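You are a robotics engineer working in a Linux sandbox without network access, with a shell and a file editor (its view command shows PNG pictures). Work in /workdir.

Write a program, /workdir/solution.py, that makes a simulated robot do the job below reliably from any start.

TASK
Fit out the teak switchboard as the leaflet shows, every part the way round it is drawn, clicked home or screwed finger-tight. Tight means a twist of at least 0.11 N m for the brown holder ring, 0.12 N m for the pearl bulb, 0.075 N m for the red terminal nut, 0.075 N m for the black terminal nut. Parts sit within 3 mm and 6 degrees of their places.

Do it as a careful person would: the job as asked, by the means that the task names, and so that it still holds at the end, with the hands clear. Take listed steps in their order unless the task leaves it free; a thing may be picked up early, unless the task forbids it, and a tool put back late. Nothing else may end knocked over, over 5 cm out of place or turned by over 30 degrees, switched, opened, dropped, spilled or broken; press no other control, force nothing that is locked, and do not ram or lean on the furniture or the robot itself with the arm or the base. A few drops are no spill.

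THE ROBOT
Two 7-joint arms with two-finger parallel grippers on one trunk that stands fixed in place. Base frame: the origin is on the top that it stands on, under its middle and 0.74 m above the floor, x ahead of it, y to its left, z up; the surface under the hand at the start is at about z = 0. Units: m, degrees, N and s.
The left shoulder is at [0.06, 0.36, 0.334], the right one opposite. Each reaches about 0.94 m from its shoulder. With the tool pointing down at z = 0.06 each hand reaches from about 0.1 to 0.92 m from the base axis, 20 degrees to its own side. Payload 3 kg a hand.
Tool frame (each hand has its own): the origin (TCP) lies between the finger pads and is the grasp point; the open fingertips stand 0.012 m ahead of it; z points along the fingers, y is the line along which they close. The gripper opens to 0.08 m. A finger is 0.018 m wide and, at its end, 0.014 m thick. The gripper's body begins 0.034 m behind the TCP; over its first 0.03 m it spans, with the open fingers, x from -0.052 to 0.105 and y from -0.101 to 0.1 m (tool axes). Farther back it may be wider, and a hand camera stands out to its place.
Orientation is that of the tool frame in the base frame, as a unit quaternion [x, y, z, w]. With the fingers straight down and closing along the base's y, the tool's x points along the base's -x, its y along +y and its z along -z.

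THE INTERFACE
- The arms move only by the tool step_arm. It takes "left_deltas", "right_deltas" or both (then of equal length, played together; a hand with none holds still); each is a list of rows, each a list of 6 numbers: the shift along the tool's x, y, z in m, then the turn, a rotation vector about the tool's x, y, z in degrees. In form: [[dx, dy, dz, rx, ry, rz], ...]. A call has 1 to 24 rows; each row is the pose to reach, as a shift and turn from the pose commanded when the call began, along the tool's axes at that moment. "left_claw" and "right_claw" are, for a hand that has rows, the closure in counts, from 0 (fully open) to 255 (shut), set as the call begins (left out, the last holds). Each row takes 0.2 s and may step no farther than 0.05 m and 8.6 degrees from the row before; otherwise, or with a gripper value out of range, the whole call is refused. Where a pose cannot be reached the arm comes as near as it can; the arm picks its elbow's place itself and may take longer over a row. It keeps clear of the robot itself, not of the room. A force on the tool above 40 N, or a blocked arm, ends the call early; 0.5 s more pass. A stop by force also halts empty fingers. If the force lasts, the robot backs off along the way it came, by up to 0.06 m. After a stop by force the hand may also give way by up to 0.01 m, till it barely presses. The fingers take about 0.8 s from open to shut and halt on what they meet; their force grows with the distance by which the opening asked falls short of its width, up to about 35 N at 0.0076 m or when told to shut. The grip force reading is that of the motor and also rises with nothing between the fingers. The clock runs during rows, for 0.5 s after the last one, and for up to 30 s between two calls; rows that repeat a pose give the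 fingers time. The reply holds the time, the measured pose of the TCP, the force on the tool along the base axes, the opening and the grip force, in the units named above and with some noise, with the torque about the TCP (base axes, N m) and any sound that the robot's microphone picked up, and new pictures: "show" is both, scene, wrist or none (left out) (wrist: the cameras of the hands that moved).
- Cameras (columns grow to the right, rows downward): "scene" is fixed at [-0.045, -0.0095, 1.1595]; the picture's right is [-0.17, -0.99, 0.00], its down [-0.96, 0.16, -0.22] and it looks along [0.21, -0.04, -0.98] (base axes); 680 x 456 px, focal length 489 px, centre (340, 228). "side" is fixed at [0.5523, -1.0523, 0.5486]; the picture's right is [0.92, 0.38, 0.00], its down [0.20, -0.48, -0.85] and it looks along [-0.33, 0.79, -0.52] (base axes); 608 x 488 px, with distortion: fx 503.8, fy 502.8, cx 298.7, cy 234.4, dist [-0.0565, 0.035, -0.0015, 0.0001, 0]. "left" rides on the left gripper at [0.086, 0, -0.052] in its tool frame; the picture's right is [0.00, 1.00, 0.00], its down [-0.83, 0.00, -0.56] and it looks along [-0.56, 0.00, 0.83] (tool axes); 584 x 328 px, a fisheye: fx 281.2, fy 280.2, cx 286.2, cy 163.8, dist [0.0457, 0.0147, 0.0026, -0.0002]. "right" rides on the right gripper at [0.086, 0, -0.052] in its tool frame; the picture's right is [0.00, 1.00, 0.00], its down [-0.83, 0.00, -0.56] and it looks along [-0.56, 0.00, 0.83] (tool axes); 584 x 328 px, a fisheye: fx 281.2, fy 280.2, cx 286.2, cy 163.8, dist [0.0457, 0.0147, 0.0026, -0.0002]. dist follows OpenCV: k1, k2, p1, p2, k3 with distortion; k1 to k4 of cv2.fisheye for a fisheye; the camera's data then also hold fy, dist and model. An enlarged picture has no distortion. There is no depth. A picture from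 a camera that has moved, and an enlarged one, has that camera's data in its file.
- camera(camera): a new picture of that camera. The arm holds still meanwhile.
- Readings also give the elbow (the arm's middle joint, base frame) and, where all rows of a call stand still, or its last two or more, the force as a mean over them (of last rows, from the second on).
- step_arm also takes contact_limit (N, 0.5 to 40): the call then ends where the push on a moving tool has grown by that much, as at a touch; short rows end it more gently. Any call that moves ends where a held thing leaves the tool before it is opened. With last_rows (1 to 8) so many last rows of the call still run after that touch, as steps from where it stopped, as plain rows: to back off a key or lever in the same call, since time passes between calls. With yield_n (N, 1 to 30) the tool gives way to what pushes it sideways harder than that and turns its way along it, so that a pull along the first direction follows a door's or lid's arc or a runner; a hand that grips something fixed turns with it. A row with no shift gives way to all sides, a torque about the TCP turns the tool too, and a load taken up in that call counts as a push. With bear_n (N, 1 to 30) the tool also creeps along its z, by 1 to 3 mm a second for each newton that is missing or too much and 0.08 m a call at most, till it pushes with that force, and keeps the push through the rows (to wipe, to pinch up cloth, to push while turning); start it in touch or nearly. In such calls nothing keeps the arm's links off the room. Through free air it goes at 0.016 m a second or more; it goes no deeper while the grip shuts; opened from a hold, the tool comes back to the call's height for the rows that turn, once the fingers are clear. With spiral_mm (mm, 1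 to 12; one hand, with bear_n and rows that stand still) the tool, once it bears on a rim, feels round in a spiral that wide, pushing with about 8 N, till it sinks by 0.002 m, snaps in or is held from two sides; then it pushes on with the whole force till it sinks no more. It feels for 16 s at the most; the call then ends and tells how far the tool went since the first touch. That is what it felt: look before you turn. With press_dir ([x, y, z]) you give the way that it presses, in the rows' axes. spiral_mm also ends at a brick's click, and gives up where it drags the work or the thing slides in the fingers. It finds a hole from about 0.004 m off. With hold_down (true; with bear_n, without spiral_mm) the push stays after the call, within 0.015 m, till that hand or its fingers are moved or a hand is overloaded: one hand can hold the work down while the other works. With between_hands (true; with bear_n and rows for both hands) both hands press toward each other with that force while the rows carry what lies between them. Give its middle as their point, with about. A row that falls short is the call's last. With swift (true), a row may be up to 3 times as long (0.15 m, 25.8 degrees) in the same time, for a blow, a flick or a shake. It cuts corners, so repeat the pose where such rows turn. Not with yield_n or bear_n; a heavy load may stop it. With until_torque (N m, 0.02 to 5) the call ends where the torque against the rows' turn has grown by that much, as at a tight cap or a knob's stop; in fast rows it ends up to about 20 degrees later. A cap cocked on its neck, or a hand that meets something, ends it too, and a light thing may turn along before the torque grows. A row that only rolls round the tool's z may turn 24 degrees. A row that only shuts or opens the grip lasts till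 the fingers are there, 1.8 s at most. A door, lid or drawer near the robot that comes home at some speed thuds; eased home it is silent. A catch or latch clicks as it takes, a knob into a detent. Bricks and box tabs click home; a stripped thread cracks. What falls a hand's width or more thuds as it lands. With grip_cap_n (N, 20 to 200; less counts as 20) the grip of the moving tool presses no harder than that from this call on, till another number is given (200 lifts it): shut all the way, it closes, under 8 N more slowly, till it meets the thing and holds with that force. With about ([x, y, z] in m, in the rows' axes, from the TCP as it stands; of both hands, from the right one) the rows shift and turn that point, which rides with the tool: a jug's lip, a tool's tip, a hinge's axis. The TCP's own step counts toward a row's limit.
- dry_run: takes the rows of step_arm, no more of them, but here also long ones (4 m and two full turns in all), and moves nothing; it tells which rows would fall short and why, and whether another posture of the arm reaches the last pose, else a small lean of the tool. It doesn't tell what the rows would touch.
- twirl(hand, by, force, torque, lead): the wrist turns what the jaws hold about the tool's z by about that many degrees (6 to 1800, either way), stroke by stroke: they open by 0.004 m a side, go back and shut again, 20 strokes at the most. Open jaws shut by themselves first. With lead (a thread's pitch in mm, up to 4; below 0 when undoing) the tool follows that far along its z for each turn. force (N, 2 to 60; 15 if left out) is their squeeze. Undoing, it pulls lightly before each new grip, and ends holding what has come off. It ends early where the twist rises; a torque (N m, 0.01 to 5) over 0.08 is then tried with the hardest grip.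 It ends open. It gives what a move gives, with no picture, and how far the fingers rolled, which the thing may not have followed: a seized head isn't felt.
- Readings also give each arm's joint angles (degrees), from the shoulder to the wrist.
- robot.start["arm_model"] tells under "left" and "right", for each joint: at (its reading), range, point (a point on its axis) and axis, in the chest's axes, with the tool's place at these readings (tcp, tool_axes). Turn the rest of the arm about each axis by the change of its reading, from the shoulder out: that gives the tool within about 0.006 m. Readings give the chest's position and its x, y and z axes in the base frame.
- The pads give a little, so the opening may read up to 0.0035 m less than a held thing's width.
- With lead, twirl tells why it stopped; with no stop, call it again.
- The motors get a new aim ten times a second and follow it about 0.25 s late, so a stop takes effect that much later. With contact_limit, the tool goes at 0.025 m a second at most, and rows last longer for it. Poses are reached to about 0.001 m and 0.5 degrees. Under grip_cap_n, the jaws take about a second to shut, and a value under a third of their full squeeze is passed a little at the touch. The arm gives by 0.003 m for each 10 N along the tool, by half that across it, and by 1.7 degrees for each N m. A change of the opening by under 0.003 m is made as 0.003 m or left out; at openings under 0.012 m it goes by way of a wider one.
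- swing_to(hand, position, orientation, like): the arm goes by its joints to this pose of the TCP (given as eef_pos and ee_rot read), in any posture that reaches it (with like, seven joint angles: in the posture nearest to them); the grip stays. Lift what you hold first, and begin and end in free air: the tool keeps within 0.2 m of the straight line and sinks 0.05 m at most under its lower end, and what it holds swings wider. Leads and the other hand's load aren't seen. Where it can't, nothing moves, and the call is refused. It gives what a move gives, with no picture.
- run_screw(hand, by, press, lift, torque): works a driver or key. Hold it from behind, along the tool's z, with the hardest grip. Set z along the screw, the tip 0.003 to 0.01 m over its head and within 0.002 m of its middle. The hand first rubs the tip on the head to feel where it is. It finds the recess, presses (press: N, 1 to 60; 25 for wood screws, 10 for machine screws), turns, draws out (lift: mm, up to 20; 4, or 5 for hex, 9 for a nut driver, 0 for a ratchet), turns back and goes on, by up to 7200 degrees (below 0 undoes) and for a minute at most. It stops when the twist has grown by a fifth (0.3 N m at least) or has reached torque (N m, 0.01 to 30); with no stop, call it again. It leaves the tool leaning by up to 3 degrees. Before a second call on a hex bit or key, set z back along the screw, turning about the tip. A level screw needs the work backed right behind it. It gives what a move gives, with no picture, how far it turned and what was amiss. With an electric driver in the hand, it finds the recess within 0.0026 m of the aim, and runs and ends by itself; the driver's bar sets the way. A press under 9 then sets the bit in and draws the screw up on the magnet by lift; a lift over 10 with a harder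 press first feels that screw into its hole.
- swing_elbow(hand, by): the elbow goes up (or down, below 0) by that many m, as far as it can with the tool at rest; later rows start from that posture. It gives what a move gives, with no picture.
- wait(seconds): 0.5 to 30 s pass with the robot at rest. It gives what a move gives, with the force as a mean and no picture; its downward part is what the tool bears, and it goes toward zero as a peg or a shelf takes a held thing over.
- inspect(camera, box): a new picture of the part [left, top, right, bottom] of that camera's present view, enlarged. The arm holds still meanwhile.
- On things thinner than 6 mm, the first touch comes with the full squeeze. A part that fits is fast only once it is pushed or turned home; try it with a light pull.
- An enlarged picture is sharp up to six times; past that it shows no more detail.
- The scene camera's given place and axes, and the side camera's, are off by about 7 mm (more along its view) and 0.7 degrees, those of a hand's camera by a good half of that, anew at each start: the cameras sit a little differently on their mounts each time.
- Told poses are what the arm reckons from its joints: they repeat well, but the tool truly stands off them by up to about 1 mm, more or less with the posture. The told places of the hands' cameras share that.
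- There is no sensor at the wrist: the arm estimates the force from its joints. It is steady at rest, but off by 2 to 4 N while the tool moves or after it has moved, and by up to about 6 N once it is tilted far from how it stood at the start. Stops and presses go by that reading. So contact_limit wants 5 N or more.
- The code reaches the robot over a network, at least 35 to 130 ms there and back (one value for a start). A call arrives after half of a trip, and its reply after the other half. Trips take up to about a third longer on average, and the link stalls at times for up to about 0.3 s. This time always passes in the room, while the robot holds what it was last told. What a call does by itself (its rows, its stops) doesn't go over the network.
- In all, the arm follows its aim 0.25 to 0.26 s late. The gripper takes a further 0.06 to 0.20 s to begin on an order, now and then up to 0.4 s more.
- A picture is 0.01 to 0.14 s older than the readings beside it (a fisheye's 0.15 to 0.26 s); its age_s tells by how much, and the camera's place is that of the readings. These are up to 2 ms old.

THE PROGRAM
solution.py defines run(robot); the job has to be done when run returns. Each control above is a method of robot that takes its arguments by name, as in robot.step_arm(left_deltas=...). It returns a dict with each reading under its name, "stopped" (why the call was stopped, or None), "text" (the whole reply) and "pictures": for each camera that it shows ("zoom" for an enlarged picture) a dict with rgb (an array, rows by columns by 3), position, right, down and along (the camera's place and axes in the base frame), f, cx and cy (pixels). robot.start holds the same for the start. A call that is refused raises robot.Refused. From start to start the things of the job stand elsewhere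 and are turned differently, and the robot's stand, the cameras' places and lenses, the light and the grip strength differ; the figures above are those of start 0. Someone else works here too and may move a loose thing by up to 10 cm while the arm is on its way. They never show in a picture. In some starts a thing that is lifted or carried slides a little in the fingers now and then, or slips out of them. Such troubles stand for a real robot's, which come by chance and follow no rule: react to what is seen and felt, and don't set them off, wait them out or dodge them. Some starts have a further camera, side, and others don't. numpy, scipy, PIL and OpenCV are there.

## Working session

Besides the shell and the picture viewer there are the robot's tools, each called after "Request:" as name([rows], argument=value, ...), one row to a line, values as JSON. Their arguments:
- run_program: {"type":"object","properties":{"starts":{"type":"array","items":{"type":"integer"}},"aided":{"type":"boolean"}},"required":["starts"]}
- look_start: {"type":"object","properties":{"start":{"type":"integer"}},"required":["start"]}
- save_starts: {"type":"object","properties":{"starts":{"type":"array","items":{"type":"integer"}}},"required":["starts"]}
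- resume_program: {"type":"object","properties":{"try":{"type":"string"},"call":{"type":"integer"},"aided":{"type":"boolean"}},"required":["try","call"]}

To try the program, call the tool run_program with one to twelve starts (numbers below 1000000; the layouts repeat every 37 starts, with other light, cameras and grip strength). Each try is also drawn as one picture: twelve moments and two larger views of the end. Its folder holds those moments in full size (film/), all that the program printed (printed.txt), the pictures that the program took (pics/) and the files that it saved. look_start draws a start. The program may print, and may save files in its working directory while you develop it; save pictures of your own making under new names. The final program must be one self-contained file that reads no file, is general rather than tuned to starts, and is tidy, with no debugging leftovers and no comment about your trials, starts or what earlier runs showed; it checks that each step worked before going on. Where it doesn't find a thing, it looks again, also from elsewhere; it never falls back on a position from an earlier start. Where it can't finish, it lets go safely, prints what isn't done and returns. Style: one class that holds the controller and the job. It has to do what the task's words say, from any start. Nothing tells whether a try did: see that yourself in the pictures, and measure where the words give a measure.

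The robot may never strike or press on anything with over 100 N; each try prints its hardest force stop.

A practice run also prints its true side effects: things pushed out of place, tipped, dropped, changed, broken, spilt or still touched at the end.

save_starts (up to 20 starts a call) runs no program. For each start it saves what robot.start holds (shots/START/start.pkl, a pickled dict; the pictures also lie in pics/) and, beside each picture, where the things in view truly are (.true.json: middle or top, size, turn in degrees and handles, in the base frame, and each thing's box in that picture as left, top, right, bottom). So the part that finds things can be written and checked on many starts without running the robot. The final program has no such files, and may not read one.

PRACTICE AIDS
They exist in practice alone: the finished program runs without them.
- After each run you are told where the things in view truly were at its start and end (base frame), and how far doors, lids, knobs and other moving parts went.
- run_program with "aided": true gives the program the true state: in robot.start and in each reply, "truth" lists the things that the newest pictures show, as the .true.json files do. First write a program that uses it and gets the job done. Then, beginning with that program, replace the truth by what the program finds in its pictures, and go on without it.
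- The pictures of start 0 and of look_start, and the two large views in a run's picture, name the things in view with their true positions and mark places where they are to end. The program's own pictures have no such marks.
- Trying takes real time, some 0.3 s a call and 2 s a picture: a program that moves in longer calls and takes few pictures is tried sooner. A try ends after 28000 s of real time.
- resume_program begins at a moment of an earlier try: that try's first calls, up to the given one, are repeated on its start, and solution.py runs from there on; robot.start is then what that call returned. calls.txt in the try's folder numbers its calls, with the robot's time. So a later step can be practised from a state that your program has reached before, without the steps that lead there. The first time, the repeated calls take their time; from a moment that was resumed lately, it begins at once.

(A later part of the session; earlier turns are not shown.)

Request:
run_program(starts=[0,1,2,3,5,6,13,32], aided=true)

```text
start 0: the program ran to its end; ended at 1294 s after 430 calls; force stops 0; side effects: none; picture: runs/013_start0/film.png
truly, at the start (base frame, m): red switch module middle [0.484, 0.311, 0.018], turned 61.0 degrees; white switch module middle [0.49, 0.035, 0.018], turned 162.0 degrees; green switch module middle [0.28, 0.043, 0.018], turned 74.0 degrees; speed regulator middle [0.27, -0.565, 0.022], turned -166.0 degrees; black regulator knob middle [0.484, -0.259, 0.008], turned 27.0 degrees; three-pin outlet module middle [0.473, -0.608, 0.017], turned 19.0 degrees; yellow plug-in tester middle [0.407, -0.383, 0.02], turned -43.0 degrees; orange pilot light middle [0.247, -0.167, 0.019], turned -25.0 degrees; blue pilot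 light middle [0.372, 0.1, 0.019], turned -165.0 degrees; porcelain fuse carrier middle [0.122, 0.16, 0.018], turned 139.0 degrees; porcelain fuse carrier middle [0.183, 0.086, 0.018], turned -136.0 degrees; brown holder ring middle [0.582, 0.221, 0.008], turned -48.0 degrees; pearl bulb middle [0.301, 0.168, 0.037], turned -102.0 degrees; red terminal nut middle [0.551, -0.344, 0.008], turned 100.0 degrees; black terminal nut middle [0.509, -0.312, 0.008], turned 112.0 degrees; grey test capacitor middle [0.181, -0.226, 0.025], turned -116.0 degrees
truly, at the end (base frame, m): red switch module middle [0.34, -0.055, 0.036], turned 90.0 degrees; white switch module middle [0.34, -0.093, 0.036], turned 90.0 degrees; green switch module middle [0.34, -0.131, 0.036], turned -90.0 degrees; speed regulator middle [0.34, -0.182, 0.04], turned -90.0 degrees; black regulator knob middle [0.34, -0.182, 0.06], turned -88.0 degrees; three-pin outlet module middle [0.34, -0.248, 0.035], turned -90.0 degrees; yellow plug-in tester middle [0.34, -0.248, 0.053], turned -90.0 degrees; orange pilot light middle [0.34, 0.011, 0.037], turned 20.0 degrees; blue pilot light middle [0.34, -0.022, 0.037], turned -166.0 degrees; porcelain fuse carrier middle [0.416, -0.046, 0.06], turned 90.0 degrees; porcelain fuse carrier middle [0.416, -0.002, 0.06], turned -89.0 degrees; brown holder ring middle [0.416, -0.118, 0.059], turned 14.0 degrees; pearl bulb middle [0.416, -0.118, 0.088], turned 144.0 degrees; red terminal nut middle [0.436, -0.182, 0.056], turned -152.0 degrees; black terminal nut middle [0.398, -0.182, 0.056], turned 68.0 degrees; grey test capacitor middle [0.416, -0.227, 0.067], turned -89.0 degrees
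left []

start 1: the program ran to its end; ended at 1461 s after 557 calls; force stops 2, the hardest at 40 N; side effects: none; picture: runs/013_start1/film.png
truly, at the start (base frame, m): red switch module middle [0.41, 0.273, 0.018], turned 151.0 degrees; white switch module middle [0.222, 0.174, 0.018], turned -152.0 degrees; green switch module middle [0.267, 0.267, 0.018], turned 13.0 degrees; speed regulator middle [0.378, -0.462, 0.022], turned 11.0 degrees; black regulator knob middle [0.473, -0.252, 0.008], turned 135.0 degrees; three-pin outlet module middle [0.188, -0.264, 0.017], turned 17.0 degrees; yellow plug-in tester middle [0.44, -0.195, 0.02], turned 11.0 degrees; orange pilot light middle [0.249, 0.439, 0.019], turned -76.0 degrees; blue pilot light middle [0.191, 0.313, 0.019], turned 24.0 degrees; porcelain fuse carrier middle [0.486, -0.073, 0.018], turned 35.0 degrees; porcelain fuse carrier middle [0.269, 0.029, 0.018], turned 136.0 degrees; brown holder ring middle [0.55, 0.422, 0.008], turned 170.0 degrees; pearl bulb middle [0.586, 0.307, 0.037], turned -59.0 degrees; red terminal nut middle [0.414, -0.392, 0.008], turned 149.0 degrees; black terminal nut middle [0.604, -0.236, 0.008], turned -55.0 degrees; grey test capacitor middle [0.515, 0.151, 0.025], turned -94.0 degrees
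truly, at the end (base frame, m): red switch module middle [0.34, 0.095, 0.036], turned 90.0 degrees; white switch module middle [0.34, 0.057, 0.036], turned -90.0 degrees; green switch module middle [0.34, 0.019, 0.036], turned -90.0 degrees; speed regulator middle [0.34, -0.032, 0.04], turned -90.0 degrees; black regulator knob middle [0.34, -0.032, 0.06], turned -88.0 degrees; three-pin outlet module middle [0.34, -0.098, 0.035], turned -90.0 degrees; yellow plug-in tester middle [0.34, -0.098, 0.053], turned -90.0 degrees; orange pilot light middle [0.34, 0.161, 0.037], turned -90.0 degrees; blue pilot light middle [0.34, 0.128, 0.037], turned -21.0 degrees; porcelain fuse carrier middle [0.416, 0.104, 0.06], turned -90.0 degrees; porcelain fuse carrier middle [0.416, 0.148, 0.06], turned -89.0 degrees; brown holder ring middle [0.416, 0.032, 0.059], turned -159.0 degrees; pearl bulb middle [0.416, 0.032, 0.088], turned 150.0 degrees; red terminal nut middle [0.436, -0.032, 0.056], turned -68.0 degrees; black terminal nut middle [0.398, -0.032, 0.056], turned -4.0 degrees; grey test capacitor middle [0.416, -0.077, 0.067], turned -92.0 degrees
left []

start 2: the program ran to its end; ended at 1231 s after 415 calls; force stops 2, the hardest at 40 N; side effects: none; picture: runs/013_start2/film.png
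truly, at the start (base frame, m): red switch module middle [0.192, 0.099, 0.018], turned -106.0 degrees; white switch module middle [0.653, 0.151, 0.018], turned -118.0 degrees; green switch module middle [0.261, -0.041, 0.018], turned -76.0 degrees; speed regulator middle [0.5, -0.275, 0.022], turned 113.0 degrees; black regulator knob middle [0.205, -0.021, 0.008], turned -107.0 degrees; three-pin outlet module middle [0.154, -0.129, 0.017], turned 8.0 degrees; yellow plug-in tester middle [0.526, -0.437, 0.02], turned 157.0 degrees; orange pilot light middle [0.435, 0.352, 0.019], turned 65.0 degrees; blue pilot light middle [0.202, 0.192, 0.019], turned -25.0 degrees; porcelain fuse carrier middle [0.481, 0.075, 0.018], turned 142.0 degrees; porcelain fuse carrier middle [0.5, 0.271, 0.018], turned -26.0 degrees; brown holder ring middle [0.303, 0.095, 0.008], turned 1.0 degrees; pearl bulb middle [0.492, -0.029, 0.037], turned 122.0 degrees; red terminal nut middle [0.243, -0.259, 0.008], turned -80.0 degrees; black terminal nut middle [0.506, -0.169, 0.008], turned -109.0 degrees; grey test capacitor middle [0.206, -0.489, 0.025], turned 137.0 degrees
truly, at the end (base frame, m): red switch module middle [0.34, -0.055, 0.036], turned -90.0 degrees; white switch module middle [0.34, -0.093, 0.036], turned -90.0 degrees; green switch module middle [0.34, -0.131, 0.036], turned -90.0 degrees; speed regulator middle [0.34, -0.182, 0.04], turned -90.0 degrees; black regulator knob middle [0.34, -0.182, 0.06], turned -82.0 degrees; three-pin outlet module middle [0.34, -0.248, 0.035], turned -90.0 degrees; yellow plug-in tester middle [0.34, -0.248, 0.053], turned -90.0 degrees; orange pilot light middle [0.34, 0.011, 0.037], turned 35.0 degrees; blue pilot light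 middle [0.34, -0.022, 0.037], turned -55.0 degrees; porcelain fuse carrier middle [0.416, -0.046, 0.06], turned 90.0 degrees; porcelain fuse carrier middle [0.416, -0.002, 0.06], turned -89.0 degrees; brown holder ring middle [0.416, -0.118, 0.059], turned 77.0 degrees; pearl bulb middle [0.416, -0.118, 0.088], turned 112.0 degrees; red terminal nut middle [0.436, -0.182, 0.056], turned 46.0 degrees; black terminal nut middle [0.398, -0.182, 0.056], turned 30.0 degrees; grey test capacitor middle [0.416, -0.227, 0.067], turned -90.0 degrees
left []

start 3: the program ran to its end; ended at 1363 s after 468 calls; force stops 1, the hardest at 40 N; side effects: none; picture: runs/013_start3/film.png
truly, at the start (base frame, m): red switch module middle [0.632, 0.512, 0.018], turned -119.0 degrees; white switch module middle [0.28, 0.193, 0.018], turned -158.0 degrees; green switch module middle [0.223, 0.04, 0.018], turned 179.0 degrees; speed regulator middle [0.17, -0.221, 0.022], turned 85.0 degrees; black regulator knob middle [0.452, -0.142, 0.008], turned 72.0 degrees; three-pin outlet module middle [0.284, -0.046, 0.017], turned 161.0 degrees; yellow plug-in tester middle [0.313, -0.161, 0.022], turned 55.0 degrees; orange pilot light middle [0.533, 0.557, 0.019], turned 7.0 degrees; blue pilot light middle [0.255, 0.35, 0.019], turned 160.0 degrees; porcelain fuse carrier middle [0.573, 0.45, 0.018], turned 174.0 degrees; porcelain fuse carrier middle [0.158, 0.15, 0.018], turned 67.0 degrees; brown holder ring middle [0.168, 0.565, 0.008], turned -68.0 degrees; pearl bulb middle [0.282, 0.486, 0.037], turned 168.0 degrees; red terminal nut middle [0.229, 0.129, 0.008], turned -65.0 degrees; black terminal nut middle [0.394, -0.056, 0.008], turned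 90.0 degrees; grey test capacitor middle [0.27, 0.035, 0.025], turned -59.0 degrees
truly, at the end (base frame, m): red switch module middle [0.34, 0.245, 0.036], turned -90.0 degrees; white switch module middle [0.34, 0.207, 0.036], turned -90.0 degrees; green switch module middle [0.34, 0.169, 0.036], turned 90.0 degrees; speed regulator middle [0.34, 0.118, 0.04], turned -90.0 degrees; black regulator knob middle [0.34, 0.118, 0.06], turned -91.0 degrees; three-pin outlet module middle [0.34, 0.052, 0.035], turned -90.0 degrees; yellow plug-in tester middle [0.34, 0.052, 0.053], turned -90.0 degrees; orange pilot light middle [0.34, 0.311, 0.037], turned -7.0 degrees; blue pilot light middle [0.34, 0.278, 0.037], turned 116.0 degrees; porcelain fuse carrier middle [0.416, 0.254, 0.06], turned -90.0 degrees; porcelain fuse carrier middle [0.416, 0.298, 0.06], turned 90.0 degrees; brown holder ring middle [0.416, 0.182, 0.059], turned -97.0 degrees; pearl bulb middle [0.416, 0.182, 0.088], turned -22.0 degrees; red terminal nut middle [0.436, 0.118, 0.056], turned -32.0 degrees; black terminal nut middle [0.398, 0.118, 0.056], turned 136.0 degrees; grey test capacitor middle [0.416, 0.073, 0.067], turned 90.0 degrees
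left []

start 5: the program ran to its end; ended at 1264 s after 431 calls; force stops 0; side effects: none; picture: runs/013_start5/film.png
truly, at the start (base frame, m): red switch module middle [0.36, 0.169, 0.018], turned -76.0 degrees; white switch module middle [0.364, 0.257, 0.018], turned 149.0 degrees; green switch module middle [0.473, 0.325, 0.018], turned 108.0 degrees; speed regulator middle [0.473, -0.398, 0.022], turned 170.0 degrees; black regulator knob middle [0.521, -0.096, 0.008], turned -42.0 degrees; three-pin outlet module middle [0.275, -0.355, 0.017], turned -30.0 degrees; yellow plug-in tester middle [0.541, -0.221, 0.02], turned 110.0 degrees; orange pilot light middle [0.193, -0.047, 0.019], turned -158.0 degrees; blue pilot light middle [0.434, 0.136, 0.019], turned -103.0 degrees; porcelain fuse carrier middle [0.479, 0.158, 0.018], turned -7.0 degrees; porcelain fuse carrier middle [0.261, 0.029, 0.018], turned 106.0 degrees; brown holder ring middle [0.524, -0.014, 0.008], turned -2.0 degrees; pearl bulb middle [0.084, 0.054, 0.037], turned 91.0 degrees; red terminal nut middle [0.198, -0.12, 0.008], turned 18.0 degrees; black terminal nut middle [0.153, -0.433, 0.008], turned -111.0 degrees; grey test capacitor middle [0.4, -0.5, 0.025], turned 4.0 degrees
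truly, at the end (base frame, m): red switch module middle [0.34, -0.005, 0.036], turned -90.0 degrees; white switch module middle [0.34, -0.043, 0.036], turned 90.0 degrees; green switch module middle [0.34, -0.081, 0.036], turned 90.0 degrees; speed regulator middle [0.34, -0.132, 0.04], turned -90.0 degrees; black regulator knob middle [0.34, -0.132, 0.06], turned -84.0 degrees; three-pin outlet module middle [0.34, -0.198, 0.035], turned -90.0 degrees; yellow plug-in tester middle [0.34, -0.198, 0.053], turned -90.0 degrees; orange pilot light middle [0.34, 0.061, 0.037], turned -127.0 degrees; blue pilot light middle [0.34, 0.028, 0.038], turned -102.0 degrees; porcelain fuse carrier middle [0.416, 0.048, 0.06], turned 90.0 degrees; porcelain fuse carrier middle [0.416, 0.004, 0.06], turned -90.0 degrees; brown holder ring middle [0.416, -0.068, 0.059], turned 151.0 degrees; pearl bulb middle [0.416, -0.068, 0.088], turned -145.0 degrees; red terminal nut middle [0.436, -0.132, 0.056], turned 152.0 degrees; black terminal nut middle [0.398, -0.132, 0.056], turned 146.0 degrees; grey test capacitor middle [0.416, -0.177, 0.067], turned 89.0 degrees
left []

start 6: the program ran to its end; ended at 1347 s after 449 calls; force stops 0; side effects: none; picture: runs/013_start6/film.png
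truly, at the start (base frame, m): red switch module middle [0.541, 0.315, 0.018], turned 61.0 degrees; white switch module middle [0.506, 0.498, 0.018], turned 86.0 degrees; green switch module middle [0.269, 0.106, 0.018], turned 53.0 degrees; speed regulator middle [0.236, -0.349, 0.022], turned -56.0 degrees; black regulator knob middle [0.172, 0.0, 0.008], turned -99.0 degrees; three-pin outlet module middle [0.413, -0.329, 0.017], turned 17.0 degrees; yellow plug-in tester middle [0.384, -0.397, 0.02], turned 86.0 degrees; orange pilot light middle [0.223, 0.227, 0.019], turned -15.0 degrees; blue pilot light middle [0.393, 0.488, 0.019], turned 26.0 degrees; porcelain fuse carrier middle [0.51, 0.239, 0.018], turned 120.0 degrees; porcelain fuse carrier middle [0.206, 0.29, 0.018], turned -5.0 degrees; brown holder ring middle [0.284, 0.49, 0.008], turned 175.0 degrees; pearl bulb middle [0.298, 0.248, 0.037], turned 150.0 degrees; red terminal nut middle [0.522, -0.275, 0.008], turned -60.0 degrees; black terminal nut middle [0.328, -0.328, 0.008], turned 152.0 degrees; grey test capacitor middle [0.229, -0.203, 0.025], turned -49.0 degrees
truly, at the end (base frame, m): red switch module middle [0.34, 0.145, 0.036], turned 90.0 degrees; white switch module middle [0.34, 0.107, 0.036], turned 90.0 degrees; green switch module middle [0.34, 0.069, 0.036], turned 90.0 degrees; speed regulator middle [0.34, 0.018, 0.04], turned -90.0 degrees; black regulator knob middle [0.34, 0.018, 0.06], turned -89.0 degrees; three-pin outlet module middle [0.34, -0.048, 0.035], turned -90.0 degrees; yellow plug-in tester middle [0.34, -0.048, 0.053], turned -90.0 degrees; orange pilot light middle [0.34, 0.211, 0.037], turned -44.0 degrees; blue pilot light middle [0.34, 0.178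, 0.037], turned -39.0 degrees; porcelain fuse carrier middle [0.416, 0.154, 0.06], turned -90.0 degrees; porcelain fuse carrier middle [0.416, 0.198, 0.06], turned 90.0 degrees; brown holder ring middle [0.416, 0.082, 0.059], turned 88.0 degrees; pearl bulb middle [0.416, 0.082, 0.088], turned 37.0 degrees; red terminal nut middle [0.436, 0.018, 0.056], turned 18.0 degrees; black terminal nut middle [0.398, 0.018, 0.056], turned -130.0 degrees; grey test capacitor middle [0.416, -0.027, 0.067], turned -90.0 degrees
left []

start 13: the program ran to its end; ended at 1245 s after 497 calls; force stops 0; side effects: sb high is still touched; picture: runs/013_start13/film.png
truly, at the start (base frame, m): red switch module middle [0.112, 0.036, 0.018], turned 116.0 degrees; white switch module middle [0.024, 0.186, 0.018], turned 139.0 degrees; green switch module middle [0.578, -0.016, 0.018], turned -135.0 degrees; speed regulator middle [0.373, -0.557, 0.022], turned -106.0 degrees; black regulator knob middle [0.419, -0.358, 0.008], turned -149.0 degrees; three-pin outlet module middle [0.286, -0.563, 0.017], turned 86.0 degrees; yellow plug-in tester middle [0.262, -0.483, 0.02], turned 16.0 degrees; orange pilot light middle [0.237, -0.108, 0.019], turned 33.0 degrees; blue pilot light middle [0.249, 0.012, 0.019], turned 136.0 degrees; porcelain fuse carrier middle [0.104, -0.054, 0.018], turned -37.0 degrees; porcelain fuse carrier middle [0.44, -0.052, 0.018], turned 59.0 degrees; brown holder ring middle [0.484, 0.244, 0.008], turned 18.0 degrees; pearl bulb middle [0.285, 0.23, 0.037], turned -68.0 degrees; red terminal nut middle [0.455, -0.544, 0.008], turned 160.0 degrees; black terminal nut middle [0.222, -0.251, 0.008], turned 0.0 degrees; grey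 test capacitor middle [0.334, -0.42, 0.025], turned 82.0 degrees
truly, at the end (base frame, m): red switch module middle [0.29, -0.105, 0.036], turned 91.0 degrees; white switch module middle [0.29, -0.143, 0.036], turned 90.0 degrees; green switch module middle [0.29, -0.181, 0.036], turned 91.0 degrees; speed regulator middle [0.29, -0.232, 0.04], turned -90.0 degrees; black regulator knob middle [0.419, -0.358, 0.008], turned -149.0 degrees; three-pin outlet module middle [0.29, -0.298, 0.035], turned -90.0 degrees; yellow plug-in tester middle [0.262, -0.483, 0.02], turned 16.0 degrees; orange pilot light middle [0.29, -0.039, 0.037], turned -71.0 degrees; blue pilot light middle [0.29, -0.072, 0.037], turned 137.0 degrees; porcelain fuse carrier middle [0.366, -0.052, 0.06], turned -90.0 degrees; porcelain fuse carrier middle [0.366, -0.096, 0.06], turned 90.0 degrees; brown holder ring middle [0.484, 0.244, 0.008], turned 18.0 degrees; pearl bulb middle [0.285, 0.23, 0.037], turned -68.0 degrees; red terminal nut middle [0.386, -0.232, 0.056], turned -64.0 degrees; black terminal nut middle [0.348, -0.232, 0.056], turned 135.0 degrees; grey test capacitor middle [0.366, -0.278, 0.067], turned -90.0 degrees
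left ['blue capacitor', 'tester', 'knob', 'holder ring', 'bulb']

start 32: the program ran to its end; ended at 618 s after 288 calls; force stops 1, the hardest at 40 N; side effects: sb high is still touched; picture: runs/013_start32/film.png
truly, at the start (base frame, m): red switch module middle [0.066, 0.184, 0.018], turned 17.0 degrees; white switch module middle [0.336, 0.179, 0.018], turned -58.0 degrees; green switch module middle [0.584, 0.216, 0.018], turned -164.0 degrees; speed regulator middle [0.544, -0.3, 0.022], turned -177.0 degrees; black regulator knob middle [0.27, -0.493, 0.008], turned -103.0 degrees; three-pin outlet module middle [0.259, -0.198, 0.017], turned -15.0 degrees; yellow plug-in tester middle [0.44, -0.272, 0.019], turned -168.0 degrees; orange pilot light middle [0.266, 0.156, 0.019], turned -127.0 degrees; blue pilot light middle [0.293, 0.355, 0.019], turned 160.0 degrees; porcelain fuse carrier middle [0.493, -0.079, 0.018], turned 5.0 degrees; porcelain fuse carrier middle [0.431, 0.122, 0.018], turned 63.0 degrees; brown holder ring middle [0.414, 0.399, 0.008], turned 86.0 degrees; pearl bulb middle [0.497, 0.027, 0.037], turned 165.0 degrees; red terminal nut middle [0.405, -0.33, 0.008], turned -16.0 degrees; black terminal nut middle [0.482, -0.578, 0.008], turned -51.0 degrees; grey test capacitor middle [0.283, -0.044, 0.025], turned 46.0 degrees
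truly, at the end (base frame, m): red switch module middle [0.34, -0.005, 0.036], turned 90.0 degrees; white switch module middle [0.34, -0.043, 0.036], turned -90.0 degrees; green switch module middle [0.34, -0.081, 0.036], turned -90.0 degrees; speed regulator middle [0.34, -0.132, 0.04], turned -90.0 degrees; black regulator knob middle [0.27, -0.493, 0.008], turned -103.0 degrees; three-pin outlet module middle [0.34, -0.198, 0.035], turned -90.0 degrees; yellow plug-in tester middle [0.44, -0.272, 0.019], turned -168.0 degrees; orange pilot light middle [0.266, 0.156, 0.019], turned -127.0 degrees; blue pilot light middle [0.293, 0.355, 0.019], turned 160.0 degrees; porcelain fuse carrier middle [0.493, -0.079, 0.018], turned 5.0 degrees; porcelain fuse carrier middle [0.416, 0.048, 0.06], turned 90.0 degrees; brown holder ring middle [0.414, 0.399, 0.008], turned 86.0 degrees; pearl bulb middle [0.497, 0.027, 0.037], turned 165.0 degrees; red terminal nut middle [0.405, -0.33, 0.008], turned -16.0 degrees; black terminal nut middle [0.482, -0.578, 0.008], turned -51.0 degrees; grey test capacitor middle [0.283, -0.044, 0.025], turned 46.0 degrees
left ['fuse carrier', 'orange pilot light', 'blue pilot light', 'red nut', 'black nut', 'grey capacitor', 'blue capacitor', 'tester', 'knob', 'holder ring', 'bulb']
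```

```bash
cd /workdir; sort -k2 -n /tmp/mem.txt | tail -2; for s in 0 1 2 3 5 6 13 32; do echo "== $s"; grep -E "Setback|Stopped|Trace|^real|force" runs/013_start$s/log.txt | cut -c1-220 | uniq -c | head -12; done
```

```text
== 0
      1 [256 p75 521s]    step_arm  the force on the tool changed by as much as was asked []  [ 435.1 -181.    68.4] 14.9
      1 [273 p79 694s]    step_arm  the force on the tool changed by as much as was asked []  [ 398.  -181.1   68.9] 14.3
      1 [310 p88 904s]    step_arm  the force on the tool changed by as much as was asked []  [534.6 322.6  37.6] 29.2
      1 [325 p92 931s]    step_arm  the force on the tool changed by as much as was asked []  [ 415.2 -274.7   94.5] 28.9
      1 Setback: the right hand has no free way.
      1 [345 p97 982s]    step_arm  the force on the tool changed by as much as was asked []  [ 171.9 -162.3   30.1] 39.4
      1 [410 p114 1109s]    step_arm  the force on the tool changed by as much as was asked []  [ 416.1 -117.1   71.5] 47.0
      1 [427 p118 1221s]    step_arm  the force on the tool changed by as much as was asked []  [ 415.4 -117.4  113.7] 43.2
      1 real 1895 cpu 89 MB 234
== 1
      1 [216 p75 429s]    step_arm  the force on the tool changed by as much as was asked []  [ 177.5 -100.8   37.6] 13.2
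      1 [247 p84 482s]    step_arm  the force on the tool changed by as much as was asked []  [161.3 107.6  31.7] 19.6
      1 Setback: the orange pilot light is not where it seemed to be.
      2 Setback: the fingers met something on their way to the orange pilot light.
      1 [323 p113 611s]    step_arm bear the force on the tool passed its limit at 40 N (the readings are from after the stop) ['heard: snap']  [339.6 161.1  54.6] 19.6
      1 [342 p118 653s]    step_arm  the force on the tool changed by as much as was asked []  [ 534.1 -432.    31.7] 19.6
      1 [357 p122 677s]    step_arm  the force on the tool passed its limit at 40 N (the readings are from after the stop) []  [340.2 127.5  54.4] 27.4
      1 [370 p126 700s]    step_arm  the force on the tool changed by as much as was asked []  [436.  -32.3  68.3] 15.1
      1 Setback: the black nut is not where it seemed to be.
      1 [441 p154 966s]    step_arm  the force on the tool changed by as much as was asked []  [398.6 -32.3  67.9] 14.8
      1 [491 p168 1190s]    step_arm  the force on the tool changed by as much as was asked []  [ 537.7 -426.8   31.9] 39.5
      1 [539 p180 1282s]    step_arm  the force on the tool changed by as much as was asked []  [416.1  31.9  71.5] 47.9
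== 2
      1 [137 p47 278s]    step_arm  the force on the tool changed by as much as was asked []  [579.7 349.4  36.4] 43.8
      1 [208 p67 403s]    step_arm bear the force on the tool passed its limit at 40 N (the readings are from after the stop) ['heard: snap']  [340.3  12.1  54.5] 19.4
      1 [226 p71 438s]    step_arm bear the force on the tool passed its limit at 40 N (the readings are from after the stop) ['heard: snap']  [340.2 -21.5  54.5] 19.4
      1 [244 p75 473s]    step_arm  the force on the tool changed by as much as was asked []  [ 436.1 -181.9   68.1] 14.8
      1 [262 p79 648s]    step_arm  the force on the tool changed by as much as was asked []  [ 397.6 -181.6   68.3] 14.8
      1 [393 p114 1045s]    step_arm  the force on the tool changed by as much as was asked []  [ 417.  -118.8   72. ] 47.0
      1 [411 p118 1153s]    step_arm  the force on the tool changed by as much as was asked []  [ 416.2 -118.   121.9] 43.2
      1 real 1883 cpu 79 MB 233
== 3
      2 Setback: the left hand did not get through: it fell short.
      1 [146 p47 320s]    step_arm  the force on the tool changed by as much as was asked []  [ 176.  -100.5   34.3] 43.6
      1 [247 p72 532s]    step_arm bear the force on the tool passed its limit at 40 N (the readings are from after the stop) ['heard: snap']  [339.4 311.1  54.4] 19.2
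      1 [295 p85 612s]    step_arm  the force on the tool changed by as much as was asked []  [436.1 117.9  68.4] 14.4
      1 [311 p89 779s]    step_arm  the force on the tool changed by as much as was asked []  [398.9 118.1  70.9] 15.2
      1 [427 p119 1139s]    step_arm  the force on the tool changed by as much as was asked []  [416.6 182.   72. ] 47.6
      1 [444 p124 1255s]    step_arm  the force on the tool changed by as much as was asked []  [474.5 498.5  69.8] 42.4
      1 Setback: the bulb met something on its way down.
      1 [464 p130 1289s]    step_arm  the force on the tool changed by as much as was asked []  [417.8 182.2 115.6] 42.0
      1 real 1993 cpu 102 MB 232
== 5
      1 Setback: the left hand did not get through: it fell short.
      1 [217 p67 433s]    step_arm  the force on the tool changed by as much as was asked []  [ 435.7 -131.9   67.5] 14.3
      1 [238 p72 616s]    step_arm  the force on the tool changed by as much as was asked []  [ 521.5 -493.    17.6] 14.3
      1 [252 p76 639s]    step_arm  the force on the tool changed by as much as was asked []  [ 398.1 -132.1   68.1] 14.3
      1 [285 p85 835s]    step_arm  the force on the tool changed by as much as was asked []  [ 418.1 -210.    93.2] 28.5
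      1 [317 p95 897s]    step_arm  the force on the tool changed by as much as was asked []  [ 156.4 -110.6   30.6] 39.5
      1 [397 p117 1054s]    step_arm  the force on the tool changed by as much as was asked []  [416.4 -68.5  72.2] 48.0
      1 [428 p126 1188s]    step_arm  the force on the tool changed by as much as was asked []  [416.7 -68.2 114.1] 42.0
      1 real 1911 cpu 92 MB 235
== 6
      5 Setback: the right hand did not get through: it fell short.
      1 [177 p53 426s]    step_arm  the force on the tool changed by as much as was asked []  [209.4 291.4  37.4] 46.4
      1 Setback: the blue pilot light is not where it seemed to be.
      1 [301 p94 659s]    step_arm  the force on the tool changed by as much as was asked []  [435.4  18.5  67.9] 14.3
      1 [317 p98 825s]    step_arm  the force on the tool changed by as much as was asked []  [398.2  18.4  68.1] 14.3
      1 [427 p128 1158s]    step_arm  the force on the tool changed by as much as was asked []  [415.5  82.4  72.5] 48.0
      1 [445 p132 1272s]    step_arm  the force on the tool changed by as much as was asked []  [416.5  81.9 114.3] 43.0
      1 real 1951 cpu 104 MB 234
== 13
      1 Setback: the red switch is not where it seemed to be.
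      1 [164 p62 322s]    step_arm  the force on the tool changed by as much as was asked []  [320.9  88.7  34.5] 23.8
      1 [257 p87 508s]    step_arm  the force on the tool changed by as much as was asked []  [105.5 -56.   37.2] 51.2
      1 [264 p89 519s]    step_arm  the force on the tool changed by as much as was asked []  [185.6 101.   37.4] 39.3
      1 [346 p109 668s]    step_arm  the force on the tool changed by as much as was asked []  [ 386.  -232.1   68.1] 14.9
      1 [365 p113 848s]    step_arm  the force on the tool changed by as much as was asked []  [ 348.5 -232.7   68.1] 14.9
      1 [386 p118 1036s]    step_arm  the force on the tool changed by as much as was asked []  [288.4  76.2  37.9] 25.7
      1 [423 p127 1113s]    step_arm  the force on the tool changed by as much as was asked []  [454.5  53.6  38.1] 28.7
      1 Setback: the blue capacitor met something on its way down.
      1 [429 p129 1124s]    step_arm  the force on the tool changed by as much as was asked []  [445.9  44.9  38. ] 28.7
      1 Setback: the blue capacitor met something on its way down.
      1 [436 p131 1138s]    step_arm  the force on the tool changed by as much as was asked []  [463.6  45.6  37.7] 28.7
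== 32
      2 Setback: the right hand did not get through: it fell short.
      1 [181 p54 394s]    step_arm  the force on the tool changed by as much as was asked []  [415.6  60.6  86.9] 39.1
      1 [185 p55 403s]    step_arm bear the force on the tool passed its limit at 40 N (the readings are from after the stop) []  [416.1  60.4  88.1] 39.1
      1 [187 p55 414s]    step_arm  the force on the tool changed by as much as was asked []  [415.2  63.   86.2] 39.1
      1 [193 p56 433s]    step_arm  the force on the tool changed by as much as was asked []  [415.   63.9  85.9] 39.1
      1 Setback: the fuse carrier does not click home.
      3 Setback: the left hand did not get through: it fell short.
      1 [237 p67 523s]    step_arm  the force on the tool changed by as much as was asked []  [191.9  95.1  38.5] 28.9
      1 Setback: the blue capacitor met something on its way down.
      1 [243 p69 534s]    step_arm  the force on the tool changed by as much as was asked []  [537.7 398.   38.3] 28.9
      1 Setback: the blue capacitor met something on its way down.
      1 [249 p71 545s]    step_arm  the force on the tool changed by as much as was asked []  [186.7  95.4  38.1] 28.9sort: cannot read: /tmp/mem.txt: No such file or directory
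```

```bash
cd /workdir; cut -c1-250 runs/013_start2/log.txt | grep -v "   rest" | head -220
```

```text
   cal [ 380.1 -129.4   41.8] -89.8 [-6.3  2.5  3.1] 0.91
   cal [ 379.6 -130.1   41.8] -90.02 [-1.8 -3.8 -0.5] 0.87
[45 p20 82s] hunt 32s red switch:0.84@[191  99  17]/0 white switch:0.70@[651 152  17]/0 green switch:0.75@[260 -40  17]/0 regulator:0.82@[ 499 -274   21]/0 outlet:0.87@[ 153 -128   16]/0 fuse carrier:0.76@[500 271  18]/0 fuse carrier:0.73@[480  75  1
[45 p20 82s] PICK red switch right fit 0.6 cpu 44
[48 p22 116s]   measured err [-0.3 -0.1 -0.4] yaw -0 tilt 0
[51 p23 119s]   measured err [-0.3 -0.1 -0.4] yaw 0 tilt 0
[54 p23 124s]   took right 43.8 lean 0 [ 46  20  24 140 -20  22  14]
   held [-0.2  0.8  0.5] 0.1 0.84
[56 p24 127s]   load err [-0.9  0.3 -0.1] yaw 0 tilt 1
   board [-0.2  0.2] 0.92
[58 p24 133s]    step_arm bear it sank and bears again, or is held from two sides ['heard: snap']  [340.2 -54.7  56.3] 43.8
[58 p24 133s]   let go [339.4 -54.9  17.8] off [-0.3  0.3  0. ] [ 27  15  16 151 -17  14 -29]
[60 p24 136s] PICK white switch left move 3.2 cpu 45
[66 p26 151s]   measured err [-0.5  1.1 -0.4] yaw 0 tilt 0
[68 p27 153s]   measured err [-0.3  1.5 -0.4] yaw 0 tilt 0
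[68 p27 153s]   measured err [-0.5  1.2 -0.4] yaw 0 tilt 0
[71 p27 159s]   took left 43.8 lean 18 [  -1   39   18  105    8   41 -110]
   held [-0.4 -0.2 -0.1] -0.4 0.93
[74 p29 165s]   load err [-0.4  0.3 -0.1] yaw -0 tilt 0
[76 p29 170s]   let go [579.1 350.5   0. ] off [ 0.   0.6 -0.3] [-16  30  20 137  35  -2 -66]
[78 p29 173s] PICK white switch left fit 0.5 cpu 48
[81 p31 175s]   measured err [-0.6  0.5 -0.4] yaw 0 tilt 0
[83 p32 177s]   measured err [-0.2  0.4 -0.4] yaw -0 tilt 0
[86 p32 183s]   took left 43.8 lean 0 [  9  22  -7 133   6  24 -33]
   held [-0.6 -0.5  0.1] -0.3 0.86
[88 p33 188s]   load err [-0.1  0.3 -1. ] yaw 0 tilt 0
   board [0.  0.4] 0.78
[90 p33 194s]    step_arm bear it sank and bears again, or is held from two sides ['heard: snap']  [340.2 -92.4  55.9] 43.8
[90 p33 194s]   let go [340.  -92.1  17.8] off [-0.3 -1.1  0. ] [ 44  27  12 129 -13  24 -22]
[92 p33 197s] PICK green switch left move 2.0 cpu 49
[95 p35 202s]   measured err [ 0.1  0.9 -0.4] yaw 0 tilt 0
[98 p36 204s]   measured err [ 0.4  0.7 -0.4] yaw 0 tilt 0
[101 p36 210s]   took left 23.8 lean 9 [ 41  17  18 144 -41  21 -67]
   held [-1.3 -0.2  0.6] 0.2 0.86
[104 p38 215s]   load err [-0.7  0.1 -0.1] yaw 0 tilt 1
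[106 p38 220s]   let go [579.1 350.5   0. ] off [-0.1 -0.3 -0.5] [  5  28  -5 133 -20  15 -99]
[108 p38 223s] PICK green switch left fit 0.5 cpu 52
[111 p40 226s]   measured err [-0.1  0.2 -0.4] yaw -0 tilt 0
[113 p41 228s]   measured err [ 0.1 -0.  -0.4] yaw 0 tilt 0
[116 p41 234s]   took left 43.8 lean 0 [ 11  22  -9 133   8  24 -34]
   held [-0.7 -0.2  0.2] 0.4 0.85
[118 p42 239s]   load err [ 0.3 -0.  -0.5] yaw 0 tilt 1
   board [-0.2  0.5] 0.47
[120 p42 245s]    step_arm bear it sank and bears again, or is held from two sides ['heard: snap']  [ 340.4 -130.6   55.8] 43.8
[120 p42 245s]   let go [ 340.1 -130.5   17.8] off [-0.1 -0.5 -0.2] [ 48  30  11 122 -11  27 -21]
[122 p42 248s] PICK regulator left fit 1.3 cpu 52
[125 p44 253s]   measured err [-0.2  0.1 -0.7] yaw -90 tilt 0
   ink 90 0.25
[125 p44 253s]   measured err [-0.2  0.1 -0.7] yaw 0 tilt 0
[128 p45 257s]   measured err [-0.1  0.2 -0.7] yaw 0 tilt 0
[131 p45 263s]   took left 44.1 lean 9 [54 63 -1 56 11 62 71]
   held [ 0.3 -0.5  0.7] -0.0 0.92
[135 p47 273s]   load err [-0.9  0.1 -0.8] yaw -0 tilt 0
[137 p47 278s]    step_arm  the force on the tool changed by as much as was asked []  [579.7 349.4  36.4] 43.8
[137 p47 278s]   let go [579.1 350.5   0. ] off [0.6 0.  1.8] [  10   28   -9  133  -15   14 -102]
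[139 p47 280s] PICK regulator left fit 0.5 cpu 55
[142 p49 284s]   measured err [-0.4  0.6 -0.7] yaw 0 tilt 0
   ink 0 0.27
[142 p49 284s]   measured err [-0.4  0.6 -0.7] yaw 0 tilt 0
[144 p50 286s]   measured err [-0.   0.4 -0.7] yaw 0 tilt 0
[147 p50 292s]   took left 43.8 lean 0 [ 15  23 -13 132  13  25 -38]
   held [ 0.3 -0.2  0.5] 0.2 0.97
[149 p51 297s]   load err [-0.4  0.3 -0.6] yaw 0 tilt 0
   board [-0.4  0.1] 0.94
[151 p51 306s]    step_arm bear it sank and bears again, or is held from two sides ['heard: snap']  [ 340.2 -182.    56.5] 43.8
[151 p51 306s]   let go [ 339.9 -181.4   17.8] off [ 0.3 -0.1  0.2] [ 55  35   7 113  -8  32 -22]
[153 p51 309s] PICK outlet left fit 2.0 cpu 56
[156 p53 313s]   measured err [-0.4  0.2 -0.5] yaw 0 tilt 0
   ink 0 0.9
[156 p53 313s]   measured err [-0.4  0.2 -0.5] yaw 0 tilt 0
[159 p54 316s]   measured err [-0.8  0.2 -0.5] yaw 0 tilt 0
[162 p54 321s]   took left 44.4 lean 0 [ 82  20  -3 137   3  22  85]
   held [ 0.3 -0.1  1.1] -0.2 0.97
[164 p55 326s]   load err [-0.   0.3 -0.1] yaw 0 tilt 0
   board [-0.3  0.1] 0.91
[166 p55 332s]    step_arm bear it sank and bears again, or is held from two sides ['heard: snap']  [ 340.3 -247.9   56.8] 44.4
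[166 p55 332s]   let go [ 340.2 -247.4   17.8] off [ 0.1 -0.2 -0.1] [ 58  43   7  97  -8  39 -19]
[168 p55 335s] PICK fuse carrier left fit 0.6 cpu 57
[171 p57 340s]   measured err [0.3 0.4 0. ] yaw 1 tilt 0
[173 p58 342s]   measured err [0.4 0.1 0. ] yaw 0 tilt 0
[176 p58 347s]   took left 13.3 lean 0 [  10   15    1  146    0   17 -103]
   held [-1.  -0.3  0.2] -0.0 0.76
[178 p59 350s]   load err [0.3 0.5 0.5] yaw 0 tilt 2
   board [0.5 0.1] 0.91
[180 p59 356s]    step_arm bear it sank and bears again, or is held from two sides ['heard: snap']  [417.   -2.1  82.5] 13.0
[180 p59 356s]   let go [416.2  -1.2  41.8] off [-0.2 -0.4  5.5] [  27   20   16  134  -13   26 -123]
[182 p59 359s] PICK fuse carrier left fit 1.3 cpu 58
[185 p61 361s]   measured err [-1.2 -0.2  0. ] yaw 0 tilt 0
[187 p62 363s]   measured err [-1.1 -0.9  0. ] yaw -0 tilt 0
[190 p62 369s]   took left 13.3 lean 0 [ 25  21   7 135  -6  23 -89]
   held [1.5 0.1 0. ] 0.6 0.8
[192 p63 372s]   load err [-0.4  0.  -0. ] yaw 0 tilt 0
   board [ 0.3 -0.3] 0.86
[194 p63 378s]    step_arm bear it sank and bears again, or is held from two sides ['heard: snap']  [414.2 -45.9  76.9] 13.3
[194 p63 378s]   let go [416.1 -45.5  41.8] off [-0.1 -0.4  0.1] [  31   25   16  128  -14   28 -120]
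[196 p63 382s] PICK orange pilot light left fit 0.7 cpu 58
[199 p65 386s]   measured err [ 0.1  0.2 -0.3] yaw -0 tilt 0
[201 p66 388s]   measured err [ 0.4  0.3 -0.3] yaw -0 tilt 0
[204 p66 394s]   took left 19.4 lean 0 [  5   7  -3 159   3  12 -61]
   held [-1.1 -0.2 -0. ] -0.1 0.91
[206 p67 398s]   load err [ 0.2 -0.3 -0.5] yaw 0 tilt 0
   board [0.4 0.1] 0.86
[208 p67 403s]    step_arm bear the force on the tool passed its limit at 40 N (the readings are from after the stop) ['heard: snap']  [340.3  12.1  54.5] 19.4
[208 p67 403s]   let go [340.   11.6  18.8] off [ 0.1 -0.8 -0.7] [ 36  18  11 146 -13  15 -28]
[210 p67 406s] PICK blue pilot light right fit 0.8 cpu 59
[216 p69 421s]   measured err [-0.4 -0.2 -0.3] yaw 0 tilt 0
[219 p70 424s]   measured err [-0.8 -0.1 -0.3] yaw 0 tilt 0
[222 p70 429s]   took right 19.4 lean 0 [ 44  32  29 121 -30  33 -23]
   held [-0.7  0.8  0. ] -0.6 0.84
[224 p71 432s]   load err [-0.6  1.1 -0.7] yaw 0 tilt 0
   board [-0.1  0.4] 0.88
[226 p71 438s]    step_arm bear the force on the tool passed its limit at 40 N (the readings are from after the stop) ['heard: snap']  [340.2 -21.5  54.5] 19.4
[226 p71 438s]   let go [339.6 -21.7  18.8] off [-0.2  1.  -0.7] [ 25  19  20 146 -24  17 -21]
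[228 p71 441s] PICK red nut left fit 2.1 cpu 60
[234 p73 457s]   measured err [-0.3  0.7 -0.5] yaw 0 tilt 0
[237 p74 459s]   measured err [-0.2  0.6 -0.5] yaw -0 tilt 0
[240 p74 464s]   took left 14.8 lean 0 [ 50  43  23 103 -26  38 -45]
   held [ 0.3  0.1 -0.1] -0.1 1.0
[242 p75 470s]   load err [-0.2 -0.3  0. ] yaw 0 tilt 0
   board [-0.4 -0.6] 0.92
[244 p75 473s]    step_arm  the force on the tool changed by as much as was asked []  [ 436.1 -181.9   68.1] 14.8
[245 p75 534s]    twirl   [] 1160.0 [ 436.2 -182.4   64.8] 24.4
[246 p75 593s]    twirl   [] 900.0 [ 436.4 -182.    63.3] 24.4
[247 p75 618s]    twirl  the twist at the wrist rose to the torque asked for [] 101.0 [ 436.2 -182.    62.6] 24.4
[248 p75 620s] PICK black nut right fit 2.9 cpu 61
[253 p77 632s]   measured err [ 0.3  0.2 -0.5] yaw 0 tilt 0
[255 p78 634s]   measured err [ 0.5  0.4 -0.5] yaw 0 tilt 0
[258 p78 640s]   took right 14.8 lean 0 [  5  23  15 138 -17  19  21]
   held [0.3 0.6 0.1] 0.0 1.0
[260 p79 645s]   load err [-0.7  0.1  0.5] yaw -0 tilt 0
   board [-0.1 -0.1] 0.83
[262 p79 648s]    step_arm  the force on the tool changed by as much as was asked []  [ 397.6 -181.6   68.3] 14.8
[263 p79 713s]    twirl   [] 1170.0 [ 398.5 -181.4   65.4] 24.4
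[264 p79 790s]    twirl  the twist at the wrist rose to the torque asked for [] 995.0 [ 398.1 -182.1   62.8] 24.4
[265 p79 792s] PICK grey capacitor right move 3.3 cpu 63
[268 p81 795s]   measured err [-0.8 -0.4 -0. ] yaw 43 tilt 0
   ink 137 0.45
[268 p81 795s]   measured err [-0.8 -0.4 -0. ] yaw -0 tilt 0
[272 p82 800s]   measured err [-1.8 -0.6 -0. ] yaw -0 tilt 0
[275 p82 806s]   took right 26.1 lean 45 [  6  16 -44 156  14  58 -11]
   held [ 0.1 -0.   0.8] -0.2 0.8
[278 p84 810s]   load err [-0.2 -0.9 -0.3] yaw 0 tilt 1
[280 p84 815s]   let go [ 475.6 -594.6    0. ] off [-0.   0.4 -0.4] [ 12  41 -31 117 -13  59 -37]
[282 p84 818s] PICK grey capacitor right fit 0.4 cpu 66
[285 p86 821s]   measured err [-0.8 -0.9 -0. ] yaw -0 tilt 0
   ink 180 0.27
[285 p86 821s]   measured err [-0.8 -0.9 -0. ] yaw -0 tilt 0
[287 p87 823s]   measured err [-0.4 -0.7 -0. ] yaw -0 tilt 0
[290 p87 829s]   took right 26.1 lean 0 [ -2  19 -24 141  20  22 -58]
   held [0.4 0.4 0.4] -0.6 0.84
[292 p88 832s]   load err [ 0.   0.7 -0.4] yaw -0 tilt 1
   board [0.4 0.1] 0.76
[294 p88 838s]    step_arm bear it sank and bears again, or is held from two sides ['heard: snap']  [ 416.2 -226.7   83.2] 26.1
[294 p88 838s]   let go [ 415.9 -227.1   41.8] off [-0.4  0.1 -0. ] [ 25   5  -4 159   0  15 -54]
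[296 p88 841s] PICK blue capacitor left fit 1.4 cpu 66
[301 p90 858s]   measured 
   ink 165 0.28
[301 p90 858s]   measured 
[304 p91 862s]   measured 
[307 p91 868s]   took left 29.0 lean 0 [  51   70   32   51  -33   65 -101]
   held [ 7.6 -0.2 -5.5] -1.4 0.84
[309 p92 873s]   load 
   board [-0.7 -0.2] 0.95
[311 p92 879s]    step_arm bear it sank and bears again, or is held from two sides ['heard: snap']  [ 418.6 -274.6   83.2] 29.0
[311 p92 879s]   let go [ 415.9 -266.4   41.8] off [ 0.4 -0.4  6.2] [ 46  53  18  77 -19  55  -4]
[313 p92 882s] PICK tester right move 5.7 cpu 69
[318 p94 895s]   measured err [ 0.1 -0.4 -0. ] yaw 0 tilt 90
   ink 0 0.0
[320 p95 898s]   measured err [ 0.1 -0.5 -0. ] yaw 0 tilt 90
[323 p95 905s]   took right 39.4 lean 0 [  4  20 -10 141  11  19 -83]
   held [-1.8  0.4  0.8] -0.6 0.95
[326 p97 911s]   load err [ 0.3  1.9 -0.4] yaw 0 tilt 90
[328 p97 916s]   let go [159.5 109.9  20. ] off [-0.   0.4  0.2] [ 64  29  10 132 -14  19  27]
[331 p97 919s] PICK tester right move 3.4 cpu 72
[334 p99 925s]   measured err [-0.3 -0.  -0. ] yaw 0 tilt 90
   ink 0 0.0
[337 p100 928s]   measured err [-0.4  0.2 -0. ] yaw 0 tilt 90
[340 p100 934s]   took right 39.4 lean 45 [ 43  56  36  88 -16  88  25]
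   held [-1.   0.6  0.7] -0.1 0.92
[343 p102 940s]   load err [-1.5  0.1  0.7] yaw -0 tilt 13
[345 p102 946s]   let go [534.2 290.5  -2.9] off [-0.4 -0.   0.5] [ 21  84  54  55 -30  48 -69]
[347 p102 948s] PICK tester left fit 1.0 cpu 75
[352 p104 963s]   measured err [0.2 0.5 0.3] yaw -0 tilt 13
   ink 0 1.14
[352 p104 963s]   measured err [0.2 0.5 0.3] yaw -0 tilt 13
[354 p105 965s]   measured err [0.2 0.7 0.3] yaw 1 tilt 13
[354 p105 965s]   measured err [0.2 0.6 0.3] yaw 0 tilt 13
[357 p105 972s]   took left 39.4 lean 13 [  9  18   0 143  42  13 -90]
   held [-0.8  0.4  0.3] 0.8 0.97
[359 p106 977s]   load err [ 0.6  0.3 -0.9] yaw 1 tilt 1
   board [-0.5 -0.2] 0.69
[361 p106 983s]    step_arm bear it sank and bears again, or is held from two sides ['heard: snap']  [ 340.3 -247.9   66.8] 39.4
[361 p106 983s]   let go [ 340.  -247.7   30.4] off [ 0.6  0.4 -0.9] [67 41 -2 98  2 40 64]
[363 p106 986s] PICK knob left fit 0.5 cpu 76
[366 p108 988s]   measured err [-0.6 -0.   0.1] yaw 107 tilt 0
   ink -107 1.04
[366 p108 988s]   measured err [-0.6 -0.   0.1] yaw 0 tilt 0
[369 p109 995s]   measured err [-0.2  0.5  0.1] yaw 0 tilt 0
[372 p109 1000s]   took left 22.3 lean 0 [ 62  15   4 153  -8  11 -46]
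   held [-0.1 -0.4  0.2] 0.1 1.0
[374 p110 1003s]   load err [-0.3  0.7 -0.7] yaw -1 tilt 1
   board [-0.4  0.1] 0.95
[376 p110 1011s]    step_arm bear it sank and bears again, or is held from two sides ['heard: snap, pop']  [ 339.8 -182.7   67.3] 21.7
[376 p110 1011s]   let go [ 339.9 -181.5   51.8] off [-0.6 -1.2 -0.2] [ 59  33   3 113  -3  33 -40]
[377 p110 1013s]    step_arm   ['heard: snap']  [ 339.9 -182.7   67.3] 30.7
[378 p110 1015s] PICK holder ring right fit 0.8 cpu 77
[384 p112 1028s]   measured err [ 0.1 -0.1 -0. ] yaw 0 tilt 0
[386 p113 1031s]   measured err [-0.1 -0.4 -0. ] yaw 0 tilt 0
[389 p113 1037s]   took right 47.0 lean 0 [-13  75  74 126 -87  69  35]
   held [-1.7  1.1  0.2] -0.1 0.83
[391 p114 1041s]   load err [-0.7 -0.7 -0.8] yaw -0 tilt 1
   board [-0.3 -0.5] 0.72
[393 p114 1045s]    step_arm  the force on the tool changed by as much as was asked []  [ 417.  -118.8   72. ] 47.0
[396 p114 1115s]    twirl   [] 1060.0 [ 416.1 -118.3   65.2] 71.1
[397 p114 1130s]    twirl  the twist at the wrist rose to the torque asked for [] 2.0 [ 416.6 -118.5   64.9] 71.3
[398 p114 1132s] PICK bulb right fit 0.6 cpu 78
[401 p116 1134s]   measured err [ 0.2  0.3 -0.4] yaw 0 tilt 0
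[403 p117 1136s]   measured err [ 0.7  0.2 -0.4] yaw 0 tilt 0
[406 p117 1143s]   took right 43.2 lean 0 [  9  25  26 127 -21  31  52]
   held [-0.7  0.8 -0.4] -0.2 0.82
```

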